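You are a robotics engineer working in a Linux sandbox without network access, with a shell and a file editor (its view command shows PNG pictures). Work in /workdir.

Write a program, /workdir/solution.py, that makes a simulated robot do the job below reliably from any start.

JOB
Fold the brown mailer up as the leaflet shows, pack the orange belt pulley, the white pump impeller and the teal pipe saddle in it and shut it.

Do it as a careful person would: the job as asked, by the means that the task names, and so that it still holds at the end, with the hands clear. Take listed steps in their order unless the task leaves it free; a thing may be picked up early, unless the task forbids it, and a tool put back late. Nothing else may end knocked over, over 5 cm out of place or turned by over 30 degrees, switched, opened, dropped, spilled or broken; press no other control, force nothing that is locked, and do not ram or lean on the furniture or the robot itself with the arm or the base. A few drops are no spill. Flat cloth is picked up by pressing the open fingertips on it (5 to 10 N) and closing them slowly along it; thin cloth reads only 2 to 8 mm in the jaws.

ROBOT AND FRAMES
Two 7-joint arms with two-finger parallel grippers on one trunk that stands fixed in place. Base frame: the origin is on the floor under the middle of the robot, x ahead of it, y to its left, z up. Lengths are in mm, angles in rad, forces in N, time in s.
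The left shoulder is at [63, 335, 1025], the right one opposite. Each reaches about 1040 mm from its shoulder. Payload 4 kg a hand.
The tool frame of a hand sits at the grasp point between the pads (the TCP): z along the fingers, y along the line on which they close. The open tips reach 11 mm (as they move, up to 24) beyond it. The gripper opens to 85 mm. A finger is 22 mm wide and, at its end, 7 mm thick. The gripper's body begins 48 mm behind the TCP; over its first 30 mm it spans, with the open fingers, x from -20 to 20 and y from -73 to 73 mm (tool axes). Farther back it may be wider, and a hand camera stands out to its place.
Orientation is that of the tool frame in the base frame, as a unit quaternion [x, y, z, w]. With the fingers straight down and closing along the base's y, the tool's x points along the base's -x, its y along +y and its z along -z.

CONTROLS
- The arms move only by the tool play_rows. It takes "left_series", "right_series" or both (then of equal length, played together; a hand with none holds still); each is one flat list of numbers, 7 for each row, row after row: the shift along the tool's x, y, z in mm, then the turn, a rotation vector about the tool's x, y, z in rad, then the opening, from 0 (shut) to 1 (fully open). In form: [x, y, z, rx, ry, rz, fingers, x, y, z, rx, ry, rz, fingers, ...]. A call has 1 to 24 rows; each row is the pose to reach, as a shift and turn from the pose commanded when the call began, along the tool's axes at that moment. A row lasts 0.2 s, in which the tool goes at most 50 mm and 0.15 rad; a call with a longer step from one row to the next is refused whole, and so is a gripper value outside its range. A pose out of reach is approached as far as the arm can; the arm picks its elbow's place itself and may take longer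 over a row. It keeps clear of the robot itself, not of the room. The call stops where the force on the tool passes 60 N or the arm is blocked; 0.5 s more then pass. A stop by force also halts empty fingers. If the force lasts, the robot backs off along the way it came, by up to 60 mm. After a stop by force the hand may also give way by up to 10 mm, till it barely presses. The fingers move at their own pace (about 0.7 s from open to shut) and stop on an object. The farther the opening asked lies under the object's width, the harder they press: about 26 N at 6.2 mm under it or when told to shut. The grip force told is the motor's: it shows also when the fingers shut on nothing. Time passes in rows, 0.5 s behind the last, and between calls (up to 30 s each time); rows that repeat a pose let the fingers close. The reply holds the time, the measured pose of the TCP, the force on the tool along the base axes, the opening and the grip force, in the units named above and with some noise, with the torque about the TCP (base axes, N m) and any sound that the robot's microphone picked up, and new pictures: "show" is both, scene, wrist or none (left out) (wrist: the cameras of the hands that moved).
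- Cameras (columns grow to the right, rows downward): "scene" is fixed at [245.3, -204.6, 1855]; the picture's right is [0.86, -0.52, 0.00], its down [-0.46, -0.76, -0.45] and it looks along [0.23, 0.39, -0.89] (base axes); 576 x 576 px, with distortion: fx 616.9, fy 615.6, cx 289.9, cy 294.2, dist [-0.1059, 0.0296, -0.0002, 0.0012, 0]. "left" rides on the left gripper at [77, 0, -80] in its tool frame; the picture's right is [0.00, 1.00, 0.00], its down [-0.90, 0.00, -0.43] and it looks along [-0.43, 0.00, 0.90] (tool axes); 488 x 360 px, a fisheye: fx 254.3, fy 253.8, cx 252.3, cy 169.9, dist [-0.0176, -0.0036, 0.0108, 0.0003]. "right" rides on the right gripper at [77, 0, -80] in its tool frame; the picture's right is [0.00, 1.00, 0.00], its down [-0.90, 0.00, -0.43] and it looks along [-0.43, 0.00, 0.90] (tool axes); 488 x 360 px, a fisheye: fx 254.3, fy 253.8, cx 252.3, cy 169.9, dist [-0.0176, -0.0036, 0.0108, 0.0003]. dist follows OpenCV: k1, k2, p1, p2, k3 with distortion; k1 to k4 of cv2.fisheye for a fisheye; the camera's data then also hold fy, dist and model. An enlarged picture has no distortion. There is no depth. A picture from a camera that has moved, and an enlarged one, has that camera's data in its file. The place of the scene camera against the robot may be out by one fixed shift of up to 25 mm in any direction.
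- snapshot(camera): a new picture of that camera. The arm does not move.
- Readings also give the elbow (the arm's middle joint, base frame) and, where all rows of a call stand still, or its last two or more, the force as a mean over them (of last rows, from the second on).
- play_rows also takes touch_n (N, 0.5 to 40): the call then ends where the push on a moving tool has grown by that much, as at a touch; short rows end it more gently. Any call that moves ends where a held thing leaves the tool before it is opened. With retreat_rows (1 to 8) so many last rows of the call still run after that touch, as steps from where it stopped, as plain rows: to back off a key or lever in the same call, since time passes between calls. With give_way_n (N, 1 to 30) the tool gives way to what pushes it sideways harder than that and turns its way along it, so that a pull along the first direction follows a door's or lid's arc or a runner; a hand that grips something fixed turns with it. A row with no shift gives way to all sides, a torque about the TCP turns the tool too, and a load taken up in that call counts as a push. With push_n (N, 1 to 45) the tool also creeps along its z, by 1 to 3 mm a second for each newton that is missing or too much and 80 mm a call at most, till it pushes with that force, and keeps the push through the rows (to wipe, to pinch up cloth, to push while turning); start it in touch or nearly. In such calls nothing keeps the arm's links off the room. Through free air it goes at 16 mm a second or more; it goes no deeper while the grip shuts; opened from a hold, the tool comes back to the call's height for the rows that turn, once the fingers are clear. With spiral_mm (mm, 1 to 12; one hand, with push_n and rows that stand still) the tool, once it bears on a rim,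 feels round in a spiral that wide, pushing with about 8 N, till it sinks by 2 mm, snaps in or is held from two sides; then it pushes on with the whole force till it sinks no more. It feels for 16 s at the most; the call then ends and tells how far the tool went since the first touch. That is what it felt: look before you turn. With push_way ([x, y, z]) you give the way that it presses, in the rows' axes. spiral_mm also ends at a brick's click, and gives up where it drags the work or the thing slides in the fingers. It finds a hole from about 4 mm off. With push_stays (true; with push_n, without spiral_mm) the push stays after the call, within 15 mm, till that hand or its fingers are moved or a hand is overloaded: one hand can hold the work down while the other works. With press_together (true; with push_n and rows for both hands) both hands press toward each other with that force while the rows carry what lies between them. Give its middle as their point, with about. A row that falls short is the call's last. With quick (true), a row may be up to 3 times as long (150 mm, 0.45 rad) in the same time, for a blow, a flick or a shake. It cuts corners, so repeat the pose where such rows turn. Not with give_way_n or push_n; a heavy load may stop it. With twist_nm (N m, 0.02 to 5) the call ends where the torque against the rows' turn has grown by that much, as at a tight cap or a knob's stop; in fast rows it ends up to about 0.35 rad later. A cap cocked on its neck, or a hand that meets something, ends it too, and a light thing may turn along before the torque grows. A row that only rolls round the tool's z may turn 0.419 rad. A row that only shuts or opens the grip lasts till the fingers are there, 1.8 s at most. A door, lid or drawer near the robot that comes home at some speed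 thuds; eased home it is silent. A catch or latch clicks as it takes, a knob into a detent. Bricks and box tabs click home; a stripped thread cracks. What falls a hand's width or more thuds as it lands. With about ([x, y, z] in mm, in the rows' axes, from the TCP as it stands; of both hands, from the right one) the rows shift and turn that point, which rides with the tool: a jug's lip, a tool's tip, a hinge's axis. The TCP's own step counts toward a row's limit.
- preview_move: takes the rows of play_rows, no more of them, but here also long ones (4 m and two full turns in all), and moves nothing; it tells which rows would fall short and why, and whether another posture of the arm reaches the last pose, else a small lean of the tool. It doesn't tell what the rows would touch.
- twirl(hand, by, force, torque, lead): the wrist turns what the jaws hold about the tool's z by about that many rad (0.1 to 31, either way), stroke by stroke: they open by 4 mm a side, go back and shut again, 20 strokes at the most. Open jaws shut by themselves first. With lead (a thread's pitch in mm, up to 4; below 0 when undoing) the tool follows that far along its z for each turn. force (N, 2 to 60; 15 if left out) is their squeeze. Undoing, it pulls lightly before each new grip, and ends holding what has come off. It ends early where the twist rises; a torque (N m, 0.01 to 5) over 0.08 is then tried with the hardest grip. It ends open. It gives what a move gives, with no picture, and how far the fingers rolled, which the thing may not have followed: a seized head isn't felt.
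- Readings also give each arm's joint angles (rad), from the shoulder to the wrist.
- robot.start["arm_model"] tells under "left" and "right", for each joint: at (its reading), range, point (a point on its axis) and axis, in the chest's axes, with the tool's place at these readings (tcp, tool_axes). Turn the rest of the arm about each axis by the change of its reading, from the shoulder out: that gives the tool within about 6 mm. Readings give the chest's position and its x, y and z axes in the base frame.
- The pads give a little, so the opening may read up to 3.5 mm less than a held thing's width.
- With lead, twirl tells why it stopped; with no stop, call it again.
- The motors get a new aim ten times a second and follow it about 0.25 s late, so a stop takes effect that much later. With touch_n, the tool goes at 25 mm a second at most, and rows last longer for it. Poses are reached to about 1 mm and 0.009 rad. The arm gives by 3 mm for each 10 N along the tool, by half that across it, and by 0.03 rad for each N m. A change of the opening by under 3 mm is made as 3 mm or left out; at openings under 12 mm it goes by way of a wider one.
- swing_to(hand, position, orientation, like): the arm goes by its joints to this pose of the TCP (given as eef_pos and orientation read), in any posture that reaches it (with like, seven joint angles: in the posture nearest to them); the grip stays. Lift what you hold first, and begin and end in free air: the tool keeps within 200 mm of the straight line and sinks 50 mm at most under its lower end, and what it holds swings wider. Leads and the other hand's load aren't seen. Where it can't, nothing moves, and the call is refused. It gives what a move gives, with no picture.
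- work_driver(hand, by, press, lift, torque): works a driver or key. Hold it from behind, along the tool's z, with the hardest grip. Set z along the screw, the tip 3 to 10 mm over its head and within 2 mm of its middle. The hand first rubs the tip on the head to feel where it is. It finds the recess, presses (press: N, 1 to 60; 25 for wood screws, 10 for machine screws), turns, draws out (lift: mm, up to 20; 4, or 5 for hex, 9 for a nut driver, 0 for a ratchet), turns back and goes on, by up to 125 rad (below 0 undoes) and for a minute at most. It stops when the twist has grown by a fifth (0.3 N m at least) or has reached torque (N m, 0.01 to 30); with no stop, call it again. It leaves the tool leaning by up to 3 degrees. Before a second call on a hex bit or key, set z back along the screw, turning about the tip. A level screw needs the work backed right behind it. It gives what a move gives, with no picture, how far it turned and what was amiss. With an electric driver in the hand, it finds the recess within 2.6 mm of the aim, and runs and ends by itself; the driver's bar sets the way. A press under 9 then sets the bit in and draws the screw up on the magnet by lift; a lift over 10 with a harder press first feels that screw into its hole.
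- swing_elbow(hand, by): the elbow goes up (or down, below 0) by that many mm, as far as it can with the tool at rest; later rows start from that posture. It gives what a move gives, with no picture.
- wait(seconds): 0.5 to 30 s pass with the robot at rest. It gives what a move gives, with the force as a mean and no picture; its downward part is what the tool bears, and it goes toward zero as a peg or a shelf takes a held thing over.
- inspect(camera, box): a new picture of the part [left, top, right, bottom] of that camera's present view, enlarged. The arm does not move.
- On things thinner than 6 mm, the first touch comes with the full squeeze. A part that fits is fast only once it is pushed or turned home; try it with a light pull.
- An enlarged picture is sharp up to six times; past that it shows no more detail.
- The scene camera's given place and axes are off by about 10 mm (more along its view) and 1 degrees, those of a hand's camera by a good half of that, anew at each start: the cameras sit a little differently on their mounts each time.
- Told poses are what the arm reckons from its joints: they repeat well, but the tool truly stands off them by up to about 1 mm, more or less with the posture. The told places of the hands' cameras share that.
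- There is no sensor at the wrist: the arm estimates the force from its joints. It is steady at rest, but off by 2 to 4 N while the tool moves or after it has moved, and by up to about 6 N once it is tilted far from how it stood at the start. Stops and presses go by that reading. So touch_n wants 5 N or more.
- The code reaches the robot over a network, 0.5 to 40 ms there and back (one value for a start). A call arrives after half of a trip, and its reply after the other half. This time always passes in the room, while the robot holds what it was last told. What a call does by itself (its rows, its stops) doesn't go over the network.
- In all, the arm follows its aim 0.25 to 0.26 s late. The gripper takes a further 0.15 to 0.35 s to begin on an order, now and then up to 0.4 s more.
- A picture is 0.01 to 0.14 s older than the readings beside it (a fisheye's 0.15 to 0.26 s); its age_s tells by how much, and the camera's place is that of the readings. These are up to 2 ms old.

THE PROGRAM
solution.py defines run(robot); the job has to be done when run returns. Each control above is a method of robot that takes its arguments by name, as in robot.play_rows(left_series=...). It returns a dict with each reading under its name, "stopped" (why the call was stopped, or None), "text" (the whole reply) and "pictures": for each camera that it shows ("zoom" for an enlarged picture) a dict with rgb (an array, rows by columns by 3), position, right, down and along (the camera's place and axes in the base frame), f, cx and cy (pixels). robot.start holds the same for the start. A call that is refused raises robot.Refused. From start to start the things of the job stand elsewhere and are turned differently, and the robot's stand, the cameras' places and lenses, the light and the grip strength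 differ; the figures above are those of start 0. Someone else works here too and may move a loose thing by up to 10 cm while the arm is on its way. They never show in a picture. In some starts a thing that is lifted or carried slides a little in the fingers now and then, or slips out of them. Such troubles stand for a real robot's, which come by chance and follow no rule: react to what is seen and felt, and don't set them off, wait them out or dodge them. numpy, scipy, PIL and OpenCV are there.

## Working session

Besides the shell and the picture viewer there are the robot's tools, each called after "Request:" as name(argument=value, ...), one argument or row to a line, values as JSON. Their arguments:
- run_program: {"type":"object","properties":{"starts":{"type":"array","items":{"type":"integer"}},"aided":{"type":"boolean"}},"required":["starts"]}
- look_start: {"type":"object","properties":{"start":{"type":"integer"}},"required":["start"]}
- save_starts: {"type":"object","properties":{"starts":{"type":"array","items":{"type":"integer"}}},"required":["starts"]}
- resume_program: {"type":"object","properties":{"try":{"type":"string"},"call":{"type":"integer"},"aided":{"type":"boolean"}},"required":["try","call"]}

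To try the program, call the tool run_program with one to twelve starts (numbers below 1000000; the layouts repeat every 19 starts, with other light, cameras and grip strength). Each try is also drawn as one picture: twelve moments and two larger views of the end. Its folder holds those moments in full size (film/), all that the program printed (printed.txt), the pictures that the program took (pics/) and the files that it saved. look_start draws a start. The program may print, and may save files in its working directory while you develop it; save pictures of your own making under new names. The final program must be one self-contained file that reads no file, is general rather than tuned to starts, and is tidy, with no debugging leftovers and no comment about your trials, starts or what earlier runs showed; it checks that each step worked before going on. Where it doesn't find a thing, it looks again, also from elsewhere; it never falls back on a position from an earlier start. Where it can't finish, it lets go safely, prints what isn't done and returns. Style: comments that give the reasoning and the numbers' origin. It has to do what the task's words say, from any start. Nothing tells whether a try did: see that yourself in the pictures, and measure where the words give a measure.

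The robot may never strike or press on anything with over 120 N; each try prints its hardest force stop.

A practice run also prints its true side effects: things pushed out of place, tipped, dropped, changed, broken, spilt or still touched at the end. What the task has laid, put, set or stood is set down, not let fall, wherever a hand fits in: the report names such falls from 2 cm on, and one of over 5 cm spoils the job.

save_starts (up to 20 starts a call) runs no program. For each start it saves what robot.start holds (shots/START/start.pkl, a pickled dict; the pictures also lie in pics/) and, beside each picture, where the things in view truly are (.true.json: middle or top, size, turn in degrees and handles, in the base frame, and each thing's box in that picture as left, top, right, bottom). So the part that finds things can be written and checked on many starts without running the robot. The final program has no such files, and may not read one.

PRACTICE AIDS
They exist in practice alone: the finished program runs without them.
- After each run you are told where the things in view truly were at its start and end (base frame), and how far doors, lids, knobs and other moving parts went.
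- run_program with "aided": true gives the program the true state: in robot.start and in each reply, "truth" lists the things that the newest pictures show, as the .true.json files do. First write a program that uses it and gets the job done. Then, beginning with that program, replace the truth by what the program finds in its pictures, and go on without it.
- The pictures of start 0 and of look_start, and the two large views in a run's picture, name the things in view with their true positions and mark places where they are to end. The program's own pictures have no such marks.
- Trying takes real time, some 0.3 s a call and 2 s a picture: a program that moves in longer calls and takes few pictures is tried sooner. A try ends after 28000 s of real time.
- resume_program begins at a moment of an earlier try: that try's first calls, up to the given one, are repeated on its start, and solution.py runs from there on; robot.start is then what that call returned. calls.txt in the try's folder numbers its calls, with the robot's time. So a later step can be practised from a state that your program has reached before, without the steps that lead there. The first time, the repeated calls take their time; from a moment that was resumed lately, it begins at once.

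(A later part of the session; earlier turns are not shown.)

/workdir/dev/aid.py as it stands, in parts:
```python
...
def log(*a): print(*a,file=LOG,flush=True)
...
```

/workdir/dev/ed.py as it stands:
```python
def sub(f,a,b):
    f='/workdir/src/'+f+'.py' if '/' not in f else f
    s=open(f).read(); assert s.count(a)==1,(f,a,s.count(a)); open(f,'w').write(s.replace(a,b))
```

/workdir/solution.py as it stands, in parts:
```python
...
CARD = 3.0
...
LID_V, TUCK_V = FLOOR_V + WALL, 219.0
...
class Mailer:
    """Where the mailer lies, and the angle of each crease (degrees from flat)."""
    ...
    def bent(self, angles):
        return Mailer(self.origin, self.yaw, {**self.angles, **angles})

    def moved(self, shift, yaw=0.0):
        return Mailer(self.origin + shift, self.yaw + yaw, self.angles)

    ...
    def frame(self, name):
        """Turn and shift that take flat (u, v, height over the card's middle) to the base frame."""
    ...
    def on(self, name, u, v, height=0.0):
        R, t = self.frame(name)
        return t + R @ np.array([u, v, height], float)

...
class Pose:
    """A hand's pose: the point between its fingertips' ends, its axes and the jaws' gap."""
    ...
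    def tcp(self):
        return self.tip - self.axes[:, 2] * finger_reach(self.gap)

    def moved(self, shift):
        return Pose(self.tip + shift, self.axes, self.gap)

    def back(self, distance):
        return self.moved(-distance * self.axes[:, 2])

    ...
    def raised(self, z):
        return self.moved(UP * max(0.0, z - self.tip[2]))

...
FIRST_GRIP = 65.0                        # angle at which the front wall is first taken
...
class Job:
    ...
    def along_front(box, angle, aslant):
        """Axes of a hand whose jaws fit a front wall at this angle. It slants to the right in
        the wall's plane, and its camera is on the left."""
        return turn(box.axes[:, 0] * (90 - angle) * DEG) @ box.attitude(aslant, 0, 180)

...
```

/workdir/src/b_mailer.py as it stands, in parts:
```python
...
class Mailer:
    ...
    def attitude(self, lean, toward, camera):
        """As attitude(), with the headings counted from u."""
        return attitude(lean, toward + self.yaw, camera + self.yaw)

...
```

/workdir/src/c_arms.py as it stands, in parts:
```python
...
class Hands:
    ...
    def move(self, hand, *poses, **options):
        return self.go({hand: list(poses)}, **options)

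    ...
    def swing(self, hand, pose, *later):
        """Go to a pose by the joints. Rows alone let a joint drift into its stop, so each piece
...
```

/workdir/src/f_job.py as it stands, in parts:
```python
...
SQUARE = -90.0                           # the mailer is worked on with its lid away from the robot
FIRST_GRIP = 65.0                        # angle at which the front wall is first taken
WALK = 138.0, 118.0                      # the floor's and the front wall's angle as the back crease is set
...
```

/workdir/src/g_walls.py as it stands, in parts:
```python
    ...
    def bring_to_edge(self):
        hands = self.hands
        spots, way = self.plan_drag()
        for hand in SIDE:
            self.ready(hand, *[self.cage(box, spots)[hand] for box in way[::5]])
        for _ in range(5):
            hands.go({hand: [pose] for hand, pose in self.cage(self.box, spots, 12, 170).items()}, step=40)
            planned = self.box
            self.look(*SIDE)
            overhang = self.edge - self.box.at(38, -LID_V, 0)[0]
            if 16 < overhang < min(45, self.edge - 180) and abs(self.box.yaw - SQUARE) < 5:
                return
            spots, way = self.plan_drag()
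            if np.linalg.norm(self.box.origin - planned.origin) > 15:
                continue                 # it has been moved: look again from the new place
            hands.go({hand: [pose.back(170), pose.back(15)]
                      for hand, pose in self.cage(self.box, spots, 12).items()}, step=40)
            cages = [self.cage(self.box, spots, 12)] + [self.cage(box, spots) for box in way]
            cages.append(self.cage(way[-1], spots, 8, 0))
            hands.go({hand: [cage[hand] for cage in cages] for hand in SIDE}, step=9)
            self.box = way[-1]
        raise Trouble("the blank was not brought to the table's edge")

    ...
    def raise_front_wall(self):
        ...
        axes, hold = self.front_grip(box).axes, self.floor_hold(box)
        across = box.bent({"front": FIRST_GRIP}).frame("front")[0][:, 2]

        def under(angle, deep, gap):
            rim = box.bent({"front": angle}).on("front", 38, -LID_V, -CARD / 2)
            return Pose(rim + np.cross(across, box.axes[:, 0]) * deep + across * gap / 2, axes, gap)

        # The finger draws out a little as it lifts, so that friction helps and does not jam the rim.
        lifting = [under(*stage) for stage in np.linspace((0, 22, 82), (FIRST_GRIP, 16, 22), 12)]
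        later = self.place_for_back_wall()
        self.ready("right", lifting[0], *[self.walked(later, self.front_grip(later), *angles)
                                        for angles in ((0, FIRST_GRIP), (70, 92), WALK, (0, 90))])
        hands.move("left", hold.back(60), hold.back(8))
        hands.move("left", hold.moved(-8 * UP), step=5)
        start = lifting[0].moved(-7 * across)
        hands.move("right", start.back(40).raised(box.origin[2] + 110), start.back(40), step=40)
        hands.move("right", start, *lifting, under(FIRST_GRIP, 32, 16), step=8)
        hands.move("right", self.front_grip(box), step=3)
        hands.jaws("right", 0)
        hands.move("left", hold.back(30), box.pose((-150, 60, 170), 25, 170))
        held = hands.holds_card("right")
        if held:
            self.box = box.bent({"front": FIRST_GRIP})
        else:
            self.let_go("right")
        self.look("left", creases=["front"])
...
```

```bash
cd /workdir && cat src/i_pack.py src/j_lid.py src/k_run.py; cat mkfinal.sh mk2.sh lf.sh lg.sh; cat runs/083_start3012/printed.txt; tail -5 runs/083_start3012/calls.txt | cut -c1-400
```

```text
    # ---- packing
    # The knuckles are wider than the room beside a part, so the hand leans toward the mailer's
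    # middle for the two discs. All stays clear of where the wings and the tuck come down.

    PLACES = {"orange belt pulley": (38, 15, 24, 208),        # u, v, the hand's lean and its heading
              "white pump impeller": (-38, 15, 24, -28),
              "teal pipe saddle": (0, -22, 0, 0)}

    def make_room_for_packing(self):
        def poses(box):
            return {"right": [self.side_grip(box, "right"), self.over(box),
                              box.pose((38, 15, 15), 24, 208, -90).back(95)],
                    "left": [self.side_grip(box, "left")]}

        self.hands.move("left", self.hands.aim["left"].back(60))
        self.retire("left")
        ground = RIM[(np.abs(RIM[:, 0]) < 140) & (np.abs(RIM[:, 1]) < 55)]
        self.carry("right", self.find_place(
            [(x, y, 0.1 * abs(x - 475) + 0.1 * abs(y - 150))
             for x in range(430, 520, 10) for y in range(60, 260, 10)], poses, ground))
        self.bench = self.box
        self.let_go("right")

    @staticmethod
    def over(box):
        """From here the camera looks down into the open mailer."""
        return box.pose((0, 5, 150), 5, -90, -90, OPEN)

    def lying_at(self, x, y):
        """The middle of a part that lies in the tray, whose floor is 4 mm thick."""
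        return np.array([x, y, self.box.origin[2] + 4 + PART_HEIGHT / 2])

    def grasp(self, name, middle, facing):
        """The grip that leaves most room to the arm and keeps off the mailer. The saddle is taken
        by the ends of its feet, which are on its broader side."""
        length, width = PARTS[name]
        tip = middle - 2 * UP + heading(facing) * 5 * (length > width)
        cameras = (facing, facing + 180) if length > width else range(0, 360, 30)

        def drawback(camera, lean):
            pose = Pose(tip, attitude(lean, camera, camera), length + 20)
            room = min(self.box.clearance(hand_balls(p)) for p in (pose, self.near_view(pose)))
            roll = self.hands.chains["right"].roll(pose)
            return (self.want({"right": [pose, self.near_view(pose)]}) + max(25 - room, 0)
                    + 0.3 * abs(lean) + 0.03 * abs(roll - 120) + 2 * max(abs(roll) - 145, 0))

        camera, lean = min(((camera, lean) for camera in cameras for lean in (0, 12, -12, 24, -24)),
                           key=lambda choice: drawback(*choice))
        return Pose(tip, attitude(lean, camera, camera), length + 20)

    @staticmethod
    def near_view(grip):
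        return grip.moved(grip.axes @ [-40, 0, -90]).jaws(OPEN)

    def sightings(self, name, near):
        """Look round the table from high up, first about near, and tell where the part seems to be."""
        for x, y in (near[:2], (480, -190), (480, -420), (640, -150), (340, -150), (450, 60), near[:2]):
            spot = self.lying_at(x, y)
            home = unit((self.hands.chains["right"].points[1] - spot) * [1, 1, 0])
            views = [gaze(spot + UP * 400 + home * nearer, spot, 90) for nearer in range(40, 300, 20)]
            self.hands.move("right", self.hands.aim["right"].raised(spot[2] + 280), step=40, roughly=True)
            self.hands.swing("right", next((v for v in views if self.slack("right", v) > 30), views[-1]))
            part = find_part(self.photo("right"), name, spot, 300)
            if part:
                yield part

    def aim_at(self, name, near):
        """Bring the hand over a part, looking again until it lies where it was last seen."""
        hands = self.hands
        for part in self.sightings(name, near):
            grip = self.grasp(name, *part)
            view = self.near_view(grip)
            hands.swing("right", view.raised(self.box.origin[2] + 290), view, *self.way_in(grip))
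            hands.move("right", view, step=40, roughly=True)
            for _ in range(4):
                before, part = part[0], find_part(self.photo("right"), name, part[0], 130)
                if not part:
                    break
                grip = self.grasp(name, *part)
                st('near %s %s'%(part[0]-SPY.T[name]['centre'],round((part[1]-SPY.T[name]['yaw'])%360)))
                if np.linalg.norm(part[0] - before) < 10:
                    return grip, part[0]
                hands.move("right", *self.rolling(self.near_view(grip)), roughly=True)
        raise Trouble(f"the {name} was not found")

    def rolling(self, goal):
        return self.hands.chains["right"].rolling(self.hands.aim["right"], goal)

    def way_in(self, start):
        """From a part's place to over the mailer: low round the lid's wing, or else over the lid."""
        over, beside = self.over(self.box).jaws(start.gap), self.box.local(start.tip)[0]
        if beside > 150:
            first = start.moved(self.box.axes[:, 0] * max(0, 250 - beside))
            last = Pose(self.box.at(250, 0, 45), over.axes, over.gap)
        else:
            first, last = (pose.raised(self.box.origin[2] + 270) for pose in (start, over))
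        return [first, *self.hands.chains["right"].rolling(first, last), last.raised(over.tip[2] - 30), over]

    def holds(self, name):
        return abs(self.hands.width("right") - PARTS[name][0] + 1) < 4

    def pick(self, name, grip):
        hands = self.hands
        hands.move("right", *self.rolling(grip.back(70)), grip.back(30), roughly=True)
        if not hands.move("right", grip, step=5, touch_n=10, roughly=True):
            hands.jaws("right", PARTS[name][0] - 10)
        st('gripped')
        if not self.holds(name):
            raise Trouble(f"the {name} is not in the jaws")
        self.taken_from = hands.aim["right"]
        hands.move("right", hands.aim["right"].moved(35 * UP), step=12)

    def put(self, name, grip, middle):
        """Carry the part low as far as it can be, and set it down on the mailer's floor."""
        hands, (u, v, lean, toward), gap = self.hands, self.PLACES[name], self.hands.aim["right"].gap
        hands.move("right", *self.way_in(hands.aim["right"]), step=30)
        self.look("right")
        axes = self.box.attitude(lean, toward, -90)
        tilt = np.arccos(min(1, (axes @ grip.axes.T)[2, 2]))
        height = CARD + 1 + PARTS[name][1] / 2 * np.sin(tilt) + PART_HEIGHT / 2 * np.cos(tilt)
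        place = Pose(self.box.at(u, v, 0), axes, gap)
        place.tip[2] += height + (axes @ grip.axes.T @ (grip.tip - middle))[2]
        hands.move("right", place.back(95), place.back(70), step=20)
        hands.move("right", place, step=5, touch_n=10)
        st('down '+err(self))
        if not self.holds(name) or hands.measured("right").tip[2] > place.tip[2] + PART_HEIGHT + 8:
            raise Trouble(f"the {name} did not come down on the mailer's floor")
        hands.jaws("right", PARTS[name][0] + 8)
        self.taken_from = None
        hands.move("right", hands.aim["right"].back(95), self.over(self.box), step=15)

    def empty_hand(self):
        """Take a part that is still in the jaws back to where it lay, and open them."""
        hands, high = self.hands, self.box.origin[2] + 270
        if self.taken_from and hands.width("right") > self.taken_from.gap + 4:
            hands.move("right", hands.aim["right"].back(70), hands.aim["right"].back(70).raised(high), roughly=True)
            hands.move("right", *self.rolling(self.taken_from.raised(high)), self.taken_from.moved(35 * UP))
            hands.move("right", self.taken_from, step=5, touch_n=10, roughly=True)
        self.taken_from = None
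        hands.jaws("right", min(OPEN, hands.width("right") + 12), loose=True)
        hands.move("right", hands.aim["right"].back(110), loose=True, roughly=True)

    def seen_in_mailer(self, name):
        """Look down into the mailer. The part's (u, v), if it lies there."""
        self.hands.move("right", self.over(self.box))
        part = find_part(self.photo("right"), name, self.box.at(0, 0, CARD + PART_HEIGHT / 2), 70)
        place = part and tuple(self.box.local(part[0])[:2])
        m=SPY.mailer(); st('in box %s true %s'%(place and np.array(place), (SPY.T[name]['centre']-m.origin)@m.axes))
        return place if place and abs(place[0]) < FLOOR_U and abs(place[1]) < FLOOR_V else None

    def pack(self, name):
        """A part that is missed, or slips out of the fingers, is looked for again. It may have
        fallen into the mailer."""
        near = self.lying_at(480, -190)
        for _ in range(6):
            grip, near = self.aim_at(name, near)
            try:
                self.pick(name, grip)
                self.put(name, grip, near)
                felt = True
            except Trouble as trouble:
                print(f"{name}: {trouble}")
                st('RETRY '+str(trouble))
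                felt, near = False, self.lying_at(*self.hands.measured("right").tip[:2])
                self.empty_hand()
                self.ready("right", self.over(self.box))
            place = self.seen_in_mailer(name)
            if felt or place:
                return
        raise Trouble(f"the {name} was lost again and again")

    # ---- the lid

    def back_to_bench(self):
        """If the mailer has been moved while no hand held it, slide it back into easy reach."""
        if np.linalg.norm(self.box.origin - self.bench.origin) > 25 or abs(self.box.yaw - SQUARE) > 10:
            self.carry("left", self.bench.bent(self.box.angles))

    def bend_tuck(self):
        """Pushed, the lid would yield before the tuck's new crease. So the right hand takes the tuck
        from the side and turns it; it keeps 68 degrees of 125."""
        hands = self.hands

        def pinching(angle, gap=0, u=54):
            box = self.box.bent({"tuck": angle})
            along, out, face = box.frame("tuck")[0].T
            return Pose(box.on("tuck", u, TUCK_V + 38), np.array([-out, face, -along]).T, gap)

        self.peek("right", 90, [pinching(0, 30, 190), pinching(0), pinching(125), pinching(68, 24, 190)],
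                  ["lid", "tuck"])
        st('peek '+err(self))
        for _ in self.until_folded("right", ["tuck"], 50, ["lid"]):
            angle = self.box.angles["tuck"]
            hands.move("right", pinching(angle, 36, 200), step=40)
            hands.move("right", pinching(angle, 36, 110), pinching(angle, 36), step=20)
            hands.jaws("right", 0)
            if hands.holds_card("right"):
                hands.move("right", *map(pinching, span(angle, 125, 7)), step=10, loose=True)
                hands.wait(4)
                angle = 68
                hands.move("right", *map(pinching, span(125, angle, 7)), step=10, loose=True)
            hands.jaws("right", 24, loose=True)
            hands.move("right", pinching(angle, 24, 200), step=25, loose=True)
            self.box = self.box.bent({"tuck": angle})

    def fold_wing(self, hand):
        """A wing is pushed round to 153 degrees and springs back to 90. The lid gives a little
        with the push, first forward and then back."""
        hands, s, name = self.hands, SIDE[hand], f"{hand} wing"

        def pushing(angle):
            toward, lid = (np.interp(angle, [0, 30, 90, 160], values)
                           for values in ([10, 7, 0, -10], [0, 8, 0, -4]))
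            return self.box.bent({name: angle, "lid": self.box.angles["lid"] + lid}).behind(
                name, s * (WING_U + 42), LID_V + 33, self.box.attitude(65, mirrored(hand, toward), 90))

        self.peek(hand, 90, [pushing(-25), pushing(153), pushing(65)], ["lid", "tuck"])
        st('peek '+err(self))
        aside = self.box.axes @ [s * 80, 0, 25]
        for _ in self.until_folded(hand, [name], 60, ["lid"]):
            hands.move(hand, pushing(-25).moved(aside), step=40)
            hands.move(hand, *map(pushing, span(-25, 153, 10)), step=10)
            hands.wait(6)
            hands.move(hand, *map(pushing, span(153, 65, 10)), pushing(65).moved(aside), step=10)
            self.box = self.box.bent({name: 90})

    def press_left_wall(self):
        """A grip would be in the wing's way, so the left hand holds the mailer down by the outer
        edge of its wall, with about 30 N."""
        def hold():
            return self.box.pose((-95, 0, WALL), 18, 180, 180)

        self.peek("left", 180, [hold()])
        self.hands.move("left", hold().moved(self.box.axes @ [-60, 0, 60]), hold().moved(8 * UP), step=25)
        self.hands.move("left", hold().moved(-14 * UP), step=5)

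    def shut_lid(self):
        """The open jaws straddle the corner of lid and tuck and keep the tuck turned in till it
        is behind the front wall. Then the shut tips press the lid home."""
        hands = self.hands

        def tilted(tilt, tuck=90):
            return self.box.bent({"lid": tilt + 90 - self.box.angles["back"], "tuck": tuck})

        def straddling(tilt, tuck, r, lean, wider=0):
            box, axes = tilted(tilt, tuck), self.box.attitude(lean, -90, 0)
            front, face = box.on("tuck", 12, TUCK_V + r, -CARD / 2), box.frame("lid")[0][:, 2]
            gap = (front - box.on("lid", 0, TUCK_V, -CARD / 2)) @ face / (axes[:, 1] @ face)
            return Pose(front - axes[:, 1] * gap / 2, axes, gap + wider)

        def pressing(tilt, behind, gap=0):
            rear = tilted(tilt).on("lid", 12, TUCK_V - behind, -CARD / 2)
            return Pose(rear - self.box.axes[:, 1] * gap / 2, self.box.attitude(0, 0, 0), gap)

        closing = [(20, 112, 42, 0), (30, 112, 42, 5), (40, 113, 42, 12), (50, 113, 42, 20), (56, 113, 41, 23),
                   (62, 112, 36, 23), (68, 108, 29, 20), (74, 103, 21, 16), (80, 98, 12, 8)]
        self.peek("right", 0, [straddling(*stage) for stage in closing[::4]], ["lid"])
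        tuck = self.box.angles["tuck"]
        for _ in range(3):
            tilt = self.lid_tilt()
            if tilt < 60:
                first = straddling(tilt, tuck, 45, np.interp(tilt, [20, 56], [0, 23]), 12)
                hands.move("right", first.moved(self.box.axes @ [150, 0, 50]), first.moved(30 * UP), step=40)
                stages = [(tilt + 3, 95, 44, 0, 10), (tilt + 5, 112, 42, 0)] if tilt < 15 else []
                stages += [stage for stage in closing if stage[0] > tilt]
                hands.move("right", first, *[straddling(*stage) for stage in stages], step=8, loose=True)
            else:
                hands.move("right", pressing(tilt, 40, 56).moved(40 * UP), pressing(tilt, 40, 56), step=15)
            hands.move("right", *[pressing(tilt, 40, 56) for tilt in (85, 94)], step=4, loose=True)
            hands.wait(8)
            st('pressed')
            hands.move("right", pressing(90, 40, 56).moved(20 * UP), step=8, loose=True)
            hands.move("right", self.view("right", 0), loose=True)
            hands.wait(4)
            self.box = tilted(91, 89)
            self.look("right", creases=["lid", "tuck"])
            st('shut? '+err(self))
            if self.lid_tilt() > 86 and self.box.angles["tuck"] > 75:
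                break
        else:
            raise Trouble("the lid does not stay shut")
        hands.move("left", hands.aim["left"].moved(30 * UP), hands.aim["left"].moved(30 * UP).back(90), loose=True)

    def lid_tilt(self):
        """0 upright, 90 shut."""
        return self.box.angles["lid"] + self.box.angles["back"] - 90

    # ---- the whole job, in the leaflet's order

    def fold_front_and_back(self):
        self.take_front_wall()
        self.fold_back_wall()
        self.make_room_for_sides()
        self.overbend_back_wall()

    def fold_all_ears(self):
        self.fold_ears("left")
        self.hand_over("left")
        self.fold_ears("right")

    def fold_sides(self):
        self.nudge_back_wall("right")
        self.fold_side("right")
        self.take_side("right")
        self.let_go("left")
        self.fold_side("left")
        self.make_room_for_packing()

    def fold_flaps(self):
        self.retire("right")
        self.take_side("left")
        self.back_to_bench()
        self.bend_tuck()
        self.fold_wing("right")
        self.take_side("right")
        self.let_go("left")
        self.fold_wing("left")

    def close(self):
        self.press_left_wall()
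        self.let_go("right")
        self.shut_lid()
        for hand in SIDE:
            self.retire(hand)

    def give_up(self):
        for hand in SIDE if self.box else ():
            try:
                if hand == "right" and self.taken_from:
                    self.empty_hand()
                self.let_go(hand)
            except (Trouble, self.hands.robot.Refused) as trouble:
                print(f"The {hand} hand could not get right away: {trouble}")


def run(robot):
    job = Job(robot)
    steps = [("find the mailer", job.survey),
             ("fold up its front and back", job.fold_front_and_back),
             ("fold in its ears", job.fold_all_ears),
             ("roll over and lock its sides", job.fold_sides),
             *[(f"pack the {name}", partial(job.pack, name)) for name in PARTS],
             ("fold its tuck and wings", job.fold_flaps),
             ("shut it", job.close)]
    for n, (_, step) in enumerate(steps):
        try:
            step()
        except Exception as trouble:     # whatever has gone wrong, the hands have to let go
            print(f"Stopped: {trouble}. Not done: {'; '.join(what for what, _ in steps[n:])}.")
            job.give_up()
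            return
    print("The mailer is folded, packed and shut.")
#!/bin/bash
# builds the final, self-contained solution.py from src (debug lines stripped)
cat src/[a-y]_*.py | grep -vE "^\s*(st\(|LOOK\(|m=SPY)" > solution.py; python3 -m py_compile solution.py && ! grep -nE "SPY|err\(|LOOK" solution.py; wc -l solution.py
#!/bin/bash
# usage: mk2.sh "python list of stages" ["('057_start3',call)"]
(cat src/[a-y]_*.py dev/model.py dev/geo.py dev/aid.py dev/drv.py dev/z.py; echo "def run(robot): drive(robot,$1,${2:-None})") > solution.py; python3 -m py_compile solution.py
#!/bin/bash
# lf.sh [n last lines] [run number]: warnings and the end of each log
n=${2:-$(ls runs | tail -1 | cut -d_ -f1)}; date +%T
for d in runs/${n}_*; do echo "--- $d"; grep -E "^   #" $d/log.txt | grep -v "heard: click" | sed 's/; the commanded pose is now the measured one//' | cut -c1-150; grep -vE "^   #" $d/log.txt | tail -${1:-2} | sed -E 's/ d\[[-0-9,]*\]//g' | cut -c1-340;  head -c 400 $d/printed.txt 2>/dev/null; done
#!/bin/bash
# lg.sh [s|a] [grep pattern]: logs of the newest run (all its starts)
n=$(ls runs | tail -1 | cut -d_ -f1); date +%T
for d in runs/${n}_*; do echo "--- $d"
if [ "$1" = s ]; then sed -E 's/ (rfe|rbe|lfe|lbe|ro|lo|rt|lt|ri|li)[=~][0-9]+//g' $d/log.txt; else cat $d/log.txt; fi | grep -E "${2:-.}" | cut -c1-330; head -c 600 $d/printed.txt 2>/dev/null; done
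Stopped: right hand out of reach, approached as far as the arm can: row 5 (row 5: the arm would meet the robot's body; short by 5.0 mm and 0.0 rad). Not done: fold up its front and back; fold in its ears; roll over and lock its sides; pack the orange belt pulley; pack the white pump impeller; pack the teal pipe saddle; fold its tuck and wings; shut it.
77 174.1 s play_rows
78 186.1 s play_rows
79 187.0 s play_rows
80 187.9 s play_rows
81 190.5 s play_rows
```

```bash
cd /workdir && cat > /tmp/t1.py <<'E'
import sys; sys.path.insert(0,'/workdir')
from solution import *
def poses(box,d0,g0,back=7):
    axes=Job.along_front(box,FIRST_GRIP,19)
    across = box.bent({"front": FIRST_GRIP}).frame("front")[0][:, 2]
    def under(angle, deep, gap):
        rim = box.bent({"front": angle}).on("front", 38, -LID_V, -CARD / 2)
        return Pose(rim + np.cross(across, box.axes[:, 0]) * deep + across * gap / 2, axes, gap)
    l=[under(*s) for s in np.linspace((0,d0,g0),(65,16,22),12)]
    start=l[0].moved(-back*across)
    fing=lambda p: p.tip-across*p.gap/2
    print('across',across.round(2),'z',axes[:,2].round(2))
    for n,p in (('raised',start.back(40).raised(850)),('back40',start.back(40)),('start',start),('l0',l[0]),('l3',l[3]),('l6',l[6])):
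        print(n,p.tcp.round(0),'finger',fing(p).round(0))
for x in (214+119.5-24,304):
  box=Mailer([x,170,740],-90)
  print('x',x,'rim',x-119.5)
  poses(box,22,82); poses(box,13,74)
E
python3 /tmp/t1.py; grep -n "out of reach" -r runs/083_start3012/*.txt runs/083_start6043/*.txt | cut -c1-300; ls runs/083_start3012
```

```text
x 309.5 rim 190.0
across [0.91 0.   0.42] z [ 0.4   0.33 -0.86]
raised [209. 115. 860.] finger [177. 119. 833.]
back40 [209. 115. 779.] finger [177. 119. 751.]
start [225. 128. 745.] finger [193. 132. 717.]
l0 [232. 128. 748.] finger [199. 132. 720.]
l3 [224. 126. 771.] finger [201. 132. 742.]
l6 [224. 125. 791.] finger [210. 132. 763.]
across [0.91 0.   0.42] z [ 0.4   0.33 -0.86]
raised [201. 114. 863.] finger [173. 119. 834.]
back40 [201. 114. 788.] finger [173. 119. 760.]
start [217. 127. 754.] finger [189. 132. 725.]
l0 [223. 127. 757.] finger [195. 132. 728.]
l3 [218. 126. 777.] finger [199. 132. 748.]
l6 [220. 125. 795.] finger [208. 132. 766.]
x 304 rim 184.5
across [0.91 0.   0.42] z [ 0.4   0.33 -0.86]
raised [204. 115. 860.] finger [171. 119. 833.]
back40 [204. 115. 779.] finger [171. 119. 751.]
start [220. 128. 745.] finger [187. 132. 717.]
l0 [226. 128. 748.] finger [194. 132. 720.]
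l3 [219. 126. 771.] finger [196. 132. 742.]
l6 [218. 125. 791.] finger [204. 132. 763.]
across [0.91 0.   0.42] z [ 0.4   0.33 -0.86]
raised [195. 114. 863.] finger [168. 119. 834.]
back40 [195. 114. 788.] finger [168. 119. 760.]
start [211. 127. 754.] finger [184. 132. 725.]
l0 [218. 127. 757.] finger [190. 132. 728.]
l3 [213. 126. 777.] finger [193. 132. 748.]
l6 [214. 125. 795.] finger [202. 132. 766.]
runs/083_start3012/printed.txt:1:Stopped: right hand out of reach, approached as far as the arm can: row 5 (row 5: the arm would meet the robot's body; short by 5.0 mm and 0.0 rad). Not done: fold up its front and back; fold in its ears; roll over and lock its sides; pack the orange belt pulley; pac
runs/083_start6043/printed.txt:1:Stopped: right hand out of reach, approached as far as the arm can: row 5 (row 5: the arm would meet the robot's body; short by 5.0 mm and 0.0 rad). Not done: fold up its front and back; fold in its ears; roll over and lock its sides; pack the orange belt pulley; pac
calls.txt
film
film.png
pics
printed.txt
solution.py
```

View /workdir/runs/083_start2005/film.png

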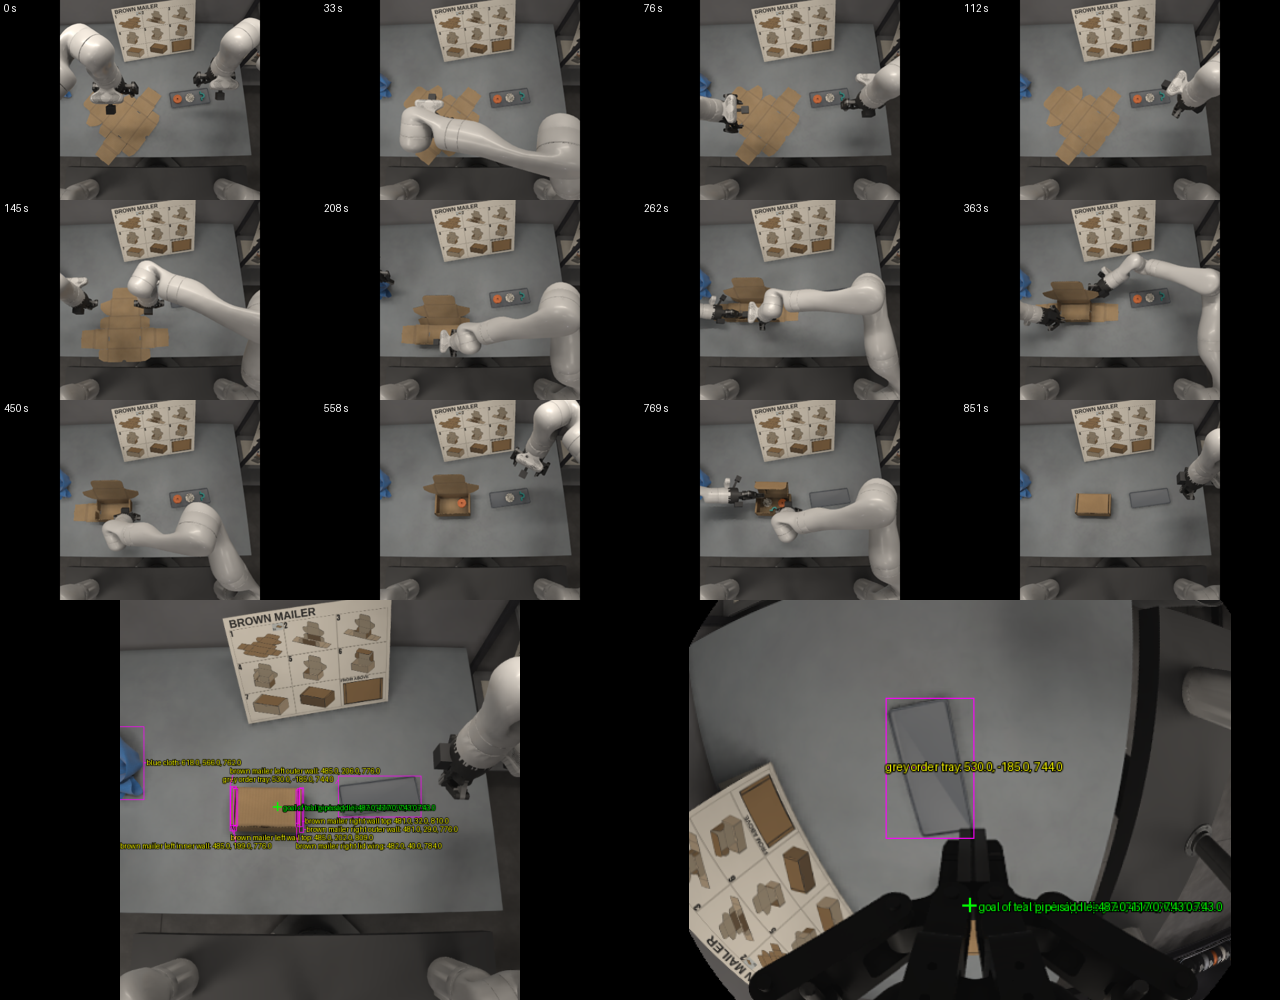

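```bash
cd /workdir && tail -16 runs/083_start3012/calls.txt | tr '\n' ';'; echo; tail -16 runs/083_start6043/calls.txt | tr '\n' ';'; echo; ls runs/083_start3012/film runs/083_start3012/pics | tr '\n' ' '; cat dev/drv.py; grep -l "meet the robot" runs/*/log.txt | tail; cat dev/z.py
```

```text
66 149.0 s wait;67 149.0 s snapshot;68 151.5 s play_rows;69 155.4 s swing_to;70 157.1 s play_rows;71 159.2 s play_rows;72 160.6 s play_rows;73 165.8 s play_rows;74 168.1 s play_rows;75 169.4 s play_rows;76 170.9 s play_rows;77 174.1 s play_rows;78 186.1 s play_rows;79 187.0 s play_rows;80 187.9 s play_rows;81 190.5 s play_rows;
59 127.3 s wait;60 127.3 s snapshot;61 130.2 s play_rows;62 134.8 s swing_to;63 136.6 s play_rows;64 138.9 s play_rows;65 140.3 s play_rows;66 145.8 s play_rows;67 147.4 s play_rows;68 148.7 s play_rows;69 150.2 s play_rows;70 153.1 s play_rows;71 160.7 s play_rows;72 161.6 s play_rows;73 163.3 s play_rows;74 165.8 s play_rows;
runs/083_start3012/film: 00_0s.png 01_19s.png 02_33s.png 03_49s.png 04_59s.png 05_78s.png 06_97s.png 07_112s.png 08_131s.png 09_152s.png 10_169s.png 11_190s.png  runs/083_start3012/pics: 000_left.json 000_left.png 000_right.json 000_right.png 000_scene.json 000_scene.png 008_right.json 008_right.png 010_left.json 010_left.png 018_right.json 018_right.png 023_right.json 023_right.png 028_right.json 028_right.png 036_left.json 036_left.png 041_left.json 041_left.png 046_left.json 046_left.png 065_right.json 065_right.png 067_left.json 067_left.png 074_right.json 074_right.png 076_left.json 076_left.png 082_right.json 082_right.png 084_left.json 084_left.png 
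# ---- dev driver
import time,traceback,glob,os
PICS=[]
_photo=Job.photo
def photo(self,hand):
    p=_photo(self,hand); PICS.append(dict(shot=p.shot,hand=hand,balls=self.hands.balls(),n=SPY.n,truth={k:v for k,v in SPY.T.items()},seen=set(SPY.seen),mount=self.cameras[hand].mount.copy(),box=self.box and (self.box.origin,self.box.yaw,self.box.angles))); return p
Job.photo=photo
_postures=Chain.postures
def postures(self,poses):
    J=_postures(self,poses); m=self.margin(J[0],poses)
    if m<0.12: log('   #%d margin %.2f %s'%(SPY.n,m,[f.name for f in traceback.extract_stack()[-5:-2]]))
    return J
Chain.postures=postures
ALL=['survey','take_front_wall','fold_back_wall','make_room_for_sides','overbend_back_wall',('fold_ears','left'),('hand_over','left'),('fold_ears','right'),('nudge_back_wall','right'),('fold_side','right'),('take_side','right'),('let_go','left'),('fold_side','left'),'make_room_for_packing']+[('pack',n) for n in PARTS]+[('retire','right'),('take_side','left'),'back_to_bench','bend_tuck',('fold_wing','right'),('take_side','right'),('let_go','left'),('fold_wing','left'),'press_left_wall',('let_go','right'),'shut_lid',('retire','left'),('retire','right')]
def st(tag):
    if 'brown mailer' in SPY.T: SPY.st(tag)
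    else: log('#%d'%SPY.n,tag)
def err(job):
    if 'brown mailer' not in SPY.T or job.box is None: return ''
    m=SPY.mailer(); b=job.box
    return 'err %s %.1f %s'%((m.axes.T@(b.origin-m.origin)).round(1).tolist(),b.yaw-m.yaw,{n:round(b.angles[n]-m.angles[n]) for n in CREASES if abs(b.angles[n]-m.angles[n])>2.5 and n in SPY.seen})
def plain(x):
    if type(x).__name__ in('Pose','Mailer','Camera','Room'): return ('@'+type(x).__name__,{k:plain(v) for k,v in x.__dict__.items()})
    if isinstance(x,dict): return {k:plain(v) for k,v in x.items()}
    if isinstance(x,list): return [plain(v) for v in x]
    return x
def unplain(x):
    if isinstance(x,tuple) and len(x)==2 and isinstance(x[0],str) and x[0][:1]=='@':
        c=globals()[x[0][1:]]; o=c.__new__(c); o.__dict__.update({k:unplain(v) for k,v in x[1].items()}); return o
    if isinstance(x,dict): return {k:unplain(v) for k,v in x.items()}
    if isinstance(x,list): return [unplain(v) for v in x]
    return x
DEPTH=[0]
def wrap(name):
    f=getattr(Job,name)
    def g(job,*a):
        t=time.time(); DEPTH[0]+=1
        try: r=f(job,*a)
        except Exception as e:
            if DEPTH[0]==1:
                st('FAILED'); log(''.join(traceback.format_exc().splitlines(True)[-9:]) if not isinstance(e,Trouble) else repr(e)+' '+' '.join(f.name+':%d'%f.lineno for f in traceback.extract_tb(e.__traceback__)))
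            raise
        finally: DEPTH[0]-=1
        if DEPTH[0]==0:
            st('== '+' '.join([name,*map(str,a)])+' %.0fs '%(time.time()-t)+err(job))
            pickle.dump(plain({**{k:v for k,v in job.__dict__.items() if k!='hands'},'aim':job.hands.aim,'T':SPY.T}),open('state_%d.pkl'%SPY.n,'wb'))
        return r
    setattr(Job,name,g)
for name in {s[0] if isinstance(s,tuple) else s for s in ALL}: wrap(name)
_init=Job.__init__
def init(self,robot):
    global JOB
    _init(self,robot); JOB=self
Job.__init__=init
_run=run
def drive(robot,stages,resume=None):
    global SPY
    SPY=Spy(robot)
    if stages is ALL and not resume: _run(SPY)
    else:
        job=Job(SPY)
        if resume:
            S=unplain(pickle.load(open(glob.glob('/workdir/runs/%s*/state_%d.pkl'%resume)[0],'rb'))); SPY.n=resume[1]; SPY.T={**S.pop('T'),**SPY.T}; job.hands.aim=S.pop('aim'); job.__dict__.update(S)
        try:
            for s in stages:
                if callable(s): s(job); continue
                s=s if isinstance(s,tuple) else (s,)
                getattr(job,s[0])(*s[1:])
        except Exception as e: log(repr(e))
    pickle.dump(PICS,open('pics.pkl','wb'))
runs/014_start15/log.txt
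runs/015_start17/log.txt
runs/016_start10/log.txt
runs/073_start39/log.txt
runs/074_start39/log.txt

def LOOK(job,pictures,box,wide,farther):
    o=[]
    for p in pictures:
        v=Silhouette(p,box,2,40); d=v.drawn(box.corners())>0.5; c=v.card>0.5
        o.append('%.2f/%.2f/%d'%(agreement(p,box),(d&c&v.known).sum()/max(1,((d|c)&v.known).sum()),100*(d&v.known).sum()/d.sum()))
    old=job.box; job.box=box; e=err(job).split('{')[0]; job.box=old
    print('#%d'%SPY.n,[f.name for f in traceback.extract_stack()[-4:-2]],wide,farther,o,e,file=open('looks.txt','a'))
def TRACE(on,every=3):
    """split moves into short calls and log each"""
    if not on: Hands.go=_go; return
    def go(self,ways,step=30.0,**o):
        if step>12 or 'touch_n' in o: r=_go(self,ways,step,**o); st('go'); return r
        n=max(map(len,ways.values()))
        for i in range(0,n,every):
            r=_go(self,{h:w[min(i,len(w)-1):i+every] for h,w in ways.items()},step,**o); SPY.note(SPY.snapshot(camera='scene')); st('  %d/%d'%(i+every,n))
        return r
    Hands.go=go
_go=Hands.go
```

View /workdir/runs/083_start3012/film.png

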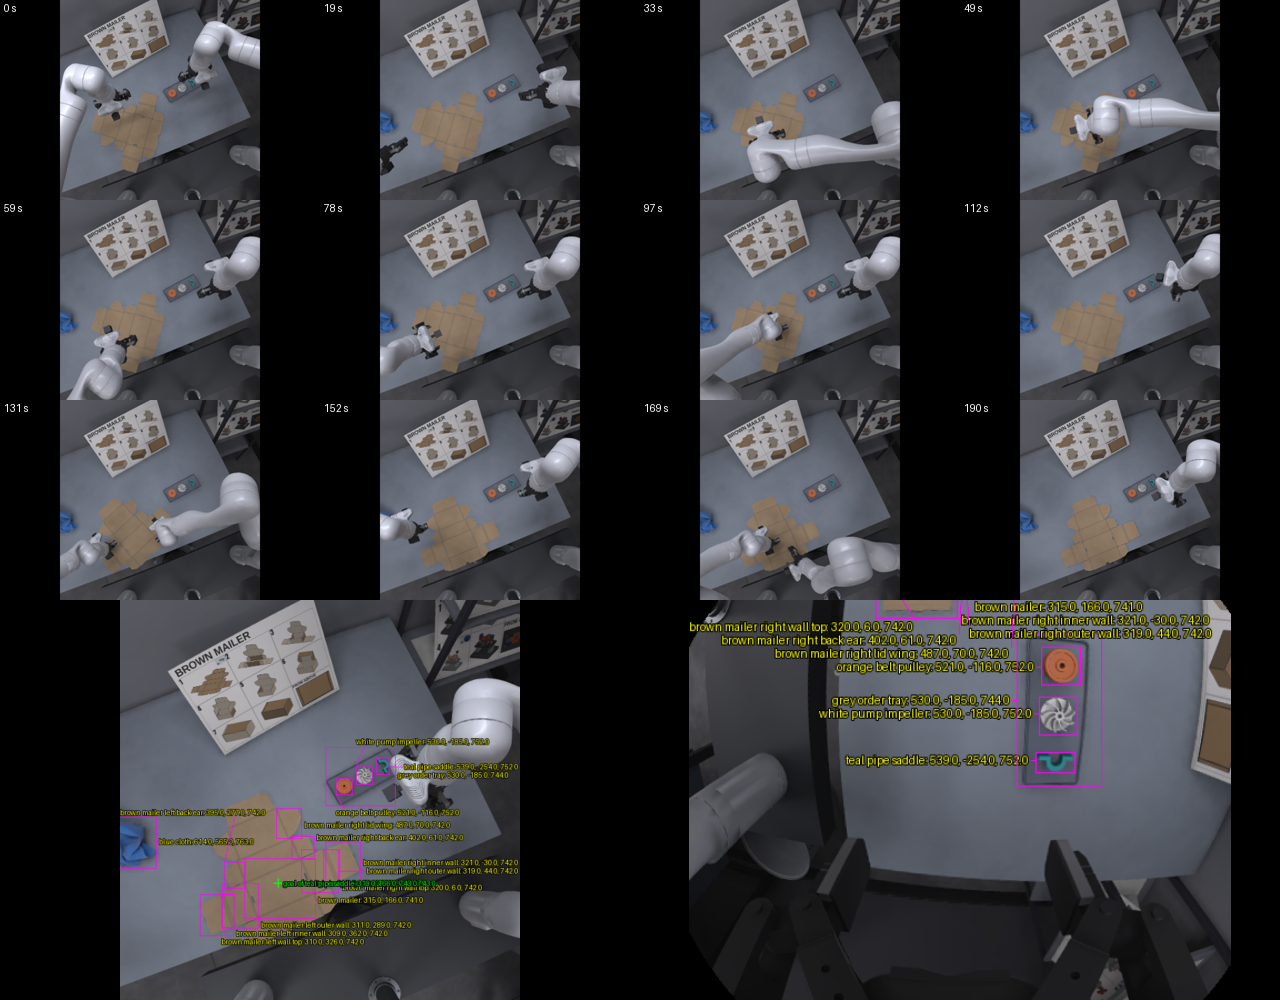

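```bash
cd /workdir && cat > dev/z2.py <<'E'
def PROBE(job):
    hands=job.hands; R=hands.robot
    box=Mailer([310,166,740],-90); axes=Job.along_front(box,FIRST_GRIP,19)
    P=Pose([230,128,900],axes,82)
    hands.swing('left',Pose([450,450,1050],attitude(0,0,0),0))
    hands.swing('right',P)
    base=hands.aim['right']
    def ok(tcp,gap):
        r=R.preview_move(right_series=[float(x) for x in (*base.axes.T@(np.array(tcp)-base.tcp),0,0,0,gap/85)])
        return r['text']
    log(ok([230,128,800],82)); log(ok([230,128,720],82))
    good=ok([230,128,800],82)
    for gap in (82,40):
      for y in (128,):
        o=[]
        for x in (190,200,210,220,230,240,250,260):
            lo,hi=680,820
            for _ in range(6):
                m=(lo+hi)/2
                if 'body' in ok([x,y,m],gap): lo=m
                else: hi=m
            o.append((x,round(hi)))
        log(gap,y,o)
E
sed -i 's#dev/z.py;#dev/z.py dev/z2.py;#' mk2.sh && ./mk2.sh "[PROBE]" && echo ok
```

```text
ok
```

Request:
run_program(
  starts=[3012],
  aided=true,
)

```text
start 3012: the program ran to its end; ended at 24 s after 103 calls; force stops 0; side effects: none; picture: runs/084_start3012/film.png
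truly, at the start (base frame, mm): brown mailer middle [385.0, 143.0, 741.0], turned -37.0 degrees; orange belt pulley middle [521.0, -116.0, 752.0], turned -172.0 degrees; brown mailer inside top [388.0, 146.0, 743.0], turned -37.0 degrees; white pump impeller middle [530.0, -185.0, 752.0], turned -172.0 degrees; teal pipe saddle middle [539.0, -254.0, 752.0], turned -172.0 degrees; grey order tray middle [530.0, -185.0, 744.0], turned -172.0 degrees; brown mailer right back ear middle [522.0, 147.0, 741.0], turned to 0.0 degrees (shut 90.0, open 0.0); brown mailer right lid wing middle [568.0, 218.0, 741.0], turned to 0.0 degrees (shut 90.0, open 0.0); brown mailer back wall middle [436.0, 212.0, 741.0], turned to -0.0 degrees (shut 90.0, open 0.0); brown mailer right outer wall middle [484.0, 70.0, 741.0], turned to -0.0 degrees (shut 90.0, open 0.0); brown mailer right wall top middle [514.0, 48.0, 741.0], turned to -0.0 degrees (shut 90.0, open 0.0); brown mailer lid middle [486.0, 279.0, 741.0], turned to -0.0 degrees (shut 90.0, open 0.0); brown mailer right inner wall middle [543.0, 26.0, 741.0], turned to -0.0 degrees (shut 90.0, open 0.0); brown mailer right front ear middle [422.0, 12.0, 741.0], turned to -0.0 degrees (shut 90.0, open 0.0); brown mailer tuck flap middle [534.0, 344.0, 741.0], turned to -0.0 degrees (shut 90.0, open 0.0); brown mailer left back ear middle [349.0, 275.0, 741.0], turned to 0.0 degrees (shut 90.0, open 0.0)
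truly, at the end (base frame, mm): brown mailer middle [385.0, 143.0, 741.0], turned -37.0 degrees; orange belt pulley middle [521.0, -116.0, 752.0], turned -172.0 degrees; brown mailer inside top [388.0, 146.0, 743.0], turned -37.0 degrees; white pump impeller middle [530.0, -185.0, 752.0], turned -172.0 degrees; teal pipe saddle middle [539.0, -254.0, 752.0], turned -172.0 degrees; brown mailer left front ear middle [249.0, 140.0, 741.0], turned to -0.0 degrees (shut 90.0, open 0.0); brown mailer left outer wall middle [287.0, 216.0, 741.0], turned to -0.0 degrees (shut 90.0, open 0.0); brown mailer left wall top middle [257.0, 238.0, 741.0], turned to -0.0 degrees (shut 90.0, open 0.0); brown mailer front wall middle [335.0, 75.0, 741.0], turned to 0.0 degrees (shut 90.0, open 0.0); brown mailer left inner wall middle [228.0, 260.0, 741.0], turned to -0.0 degrees (shut 90.0, open 0.0); brown mailer left back ear middle [349.0, 275.0, 741.0], turned to 0.0 degrees (shut 90.0, open 0.0); brown mailer right front ear middle [422.0, 12.0, 741.0], turned to -0.0 degrees (shut 90.0, open 0.0); brown mailer back wall middle [436.0, 212.0, 741.0], turned to -0.0 degrees (shut 90.0, open 0.0); brown mailer right outer wall middle [484.0, 70.0, 741.0], turned to -0.0 degrees (shut 90.0, open 0.0); brown mailer left lid wing middle [404.0, 340.0, 741.0], turned to 0.0 degrees (shut 90.0, open 0.0); brown mailer right back ear middle [522.0, 147.0, 741.0], turned to 0.0 degrees (shut 90.0, open 0.0)
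truly, parts that move: brown mailer right back ear turns from 90 (shut) to 0 (open) degrees: 0 at the start, 0 to 0 on the way, 0 at the end; brown mailer right lid wing turns from 90 (shut) to 0 (open) degrees: 0 at the start, 0 to 0 on the way, 0 at the end; brown mailer back wall turns from 90 (shut) to 0 (open) degrees: -0 at the start, -0 to -0 on the way, -0 at the end; brown mailer right outer wall turns from 90 (shut) to 0 (open) degrees: -0 at the start, -0 to -0 on the way, -0 at the end; brown mailer right wall top turns from 90 (shut) to 0 (open) degrees: -0 at the start, -0 to -0 on the way, -0 at the end; brown mailer lid turns from 90 (shut) to 0 (open) degrees: -0 at the start, -0 to -0 on the way, -0 at the end; brown mailer right inner wall turns from 90 (shut) to 0 (open) degrees: -0 at the start, -0 to -0 on the way, -0 at the end; brown mailer right front ear turns from 90 (shut) to 0 (open) degrees: -0 at the start, -0 to -0 on the way, -0 at the end
```

```bash
cd /workdir && ./mkfinal.sh; ./lg.sh a
```

```text
1624 solution.py
07:40:24
--- runs/084_start3012
every row is in reach
right hand would fall short: row 1 (row 1: the arm would meet the robot's body; short by 28.0 mm and 0.0 rad; no clear posture reaches the last pose from here; it does with the tool turned by [-0.07, 0.489, 0.157] rad about the base axes)
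82 128 [(190, 774), (200, 774), (210, 768), (220, 748), (230, 746), (240, 746), (250, 724), (260, 695)]
40 128 [(190, 774), (200, 774), (210, 768), (220, 748), (230, 746), (240, 746), (250, 724), (260, 695)]
```

```bash
cd /workdir && sed -i 's# dev/z2.py;#;#' mk2.sh && python3 - <<'E'
exec(open('/workdir/dev/ed.py').read())
sub('g_walls','''        lifting = [under(*stage) for stage in np.linspace((0, 22, 82), (FIRST_GRIP, 16, 22), 12)]''',
'''        # It starts no deeper than 20 mm, as the arm keeps 6 mm over the top of the robot's own base.
        lifting = [under(*stage) for stage in np.linspace((0, 20, 82), (FIRST_GRIP, 15, 22), 12)]''')
sub('g_walls','''        start = lifting[0].moved(-7 * across)
''','''        start = lifting[0].moved(-7 * box.axes[:, 1])
''')
sub('g_walls','''        hands.move("right", start, *lifting, under(FIRST_GRIP, 32, 16), step=8)
''','''        hands.move("right", start, step=8, roughly=True)
        hands.move("right", *lifting, under(FIRST_GRIP, 32, 16), step=8)
''')
sub('g_walls','''            if 16 < overhang < min(45, self.edge - 180) and''','''            if 16 < overhang < min(45, self.edge - NEAREST_RIM) and''')
sub('f_job','''FIRST_GRIP = 65.0 ''','''NEAREST_RIM = 184.0                      # x; any nearer, the robot's base leaves the hand no room at the rim
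FIRST_GRIP = 65.0 ''')
E
./mkfinal.sh; python3 -c "
print([(s,s%19) for s in (7012,7019,7021,7028,7017,7026)])"
```

```text
1627 solution.py
[(7012, 1), (7019, 8), (7021, 10), (7028, 17), (7017, 6), (7026, 15)]
```

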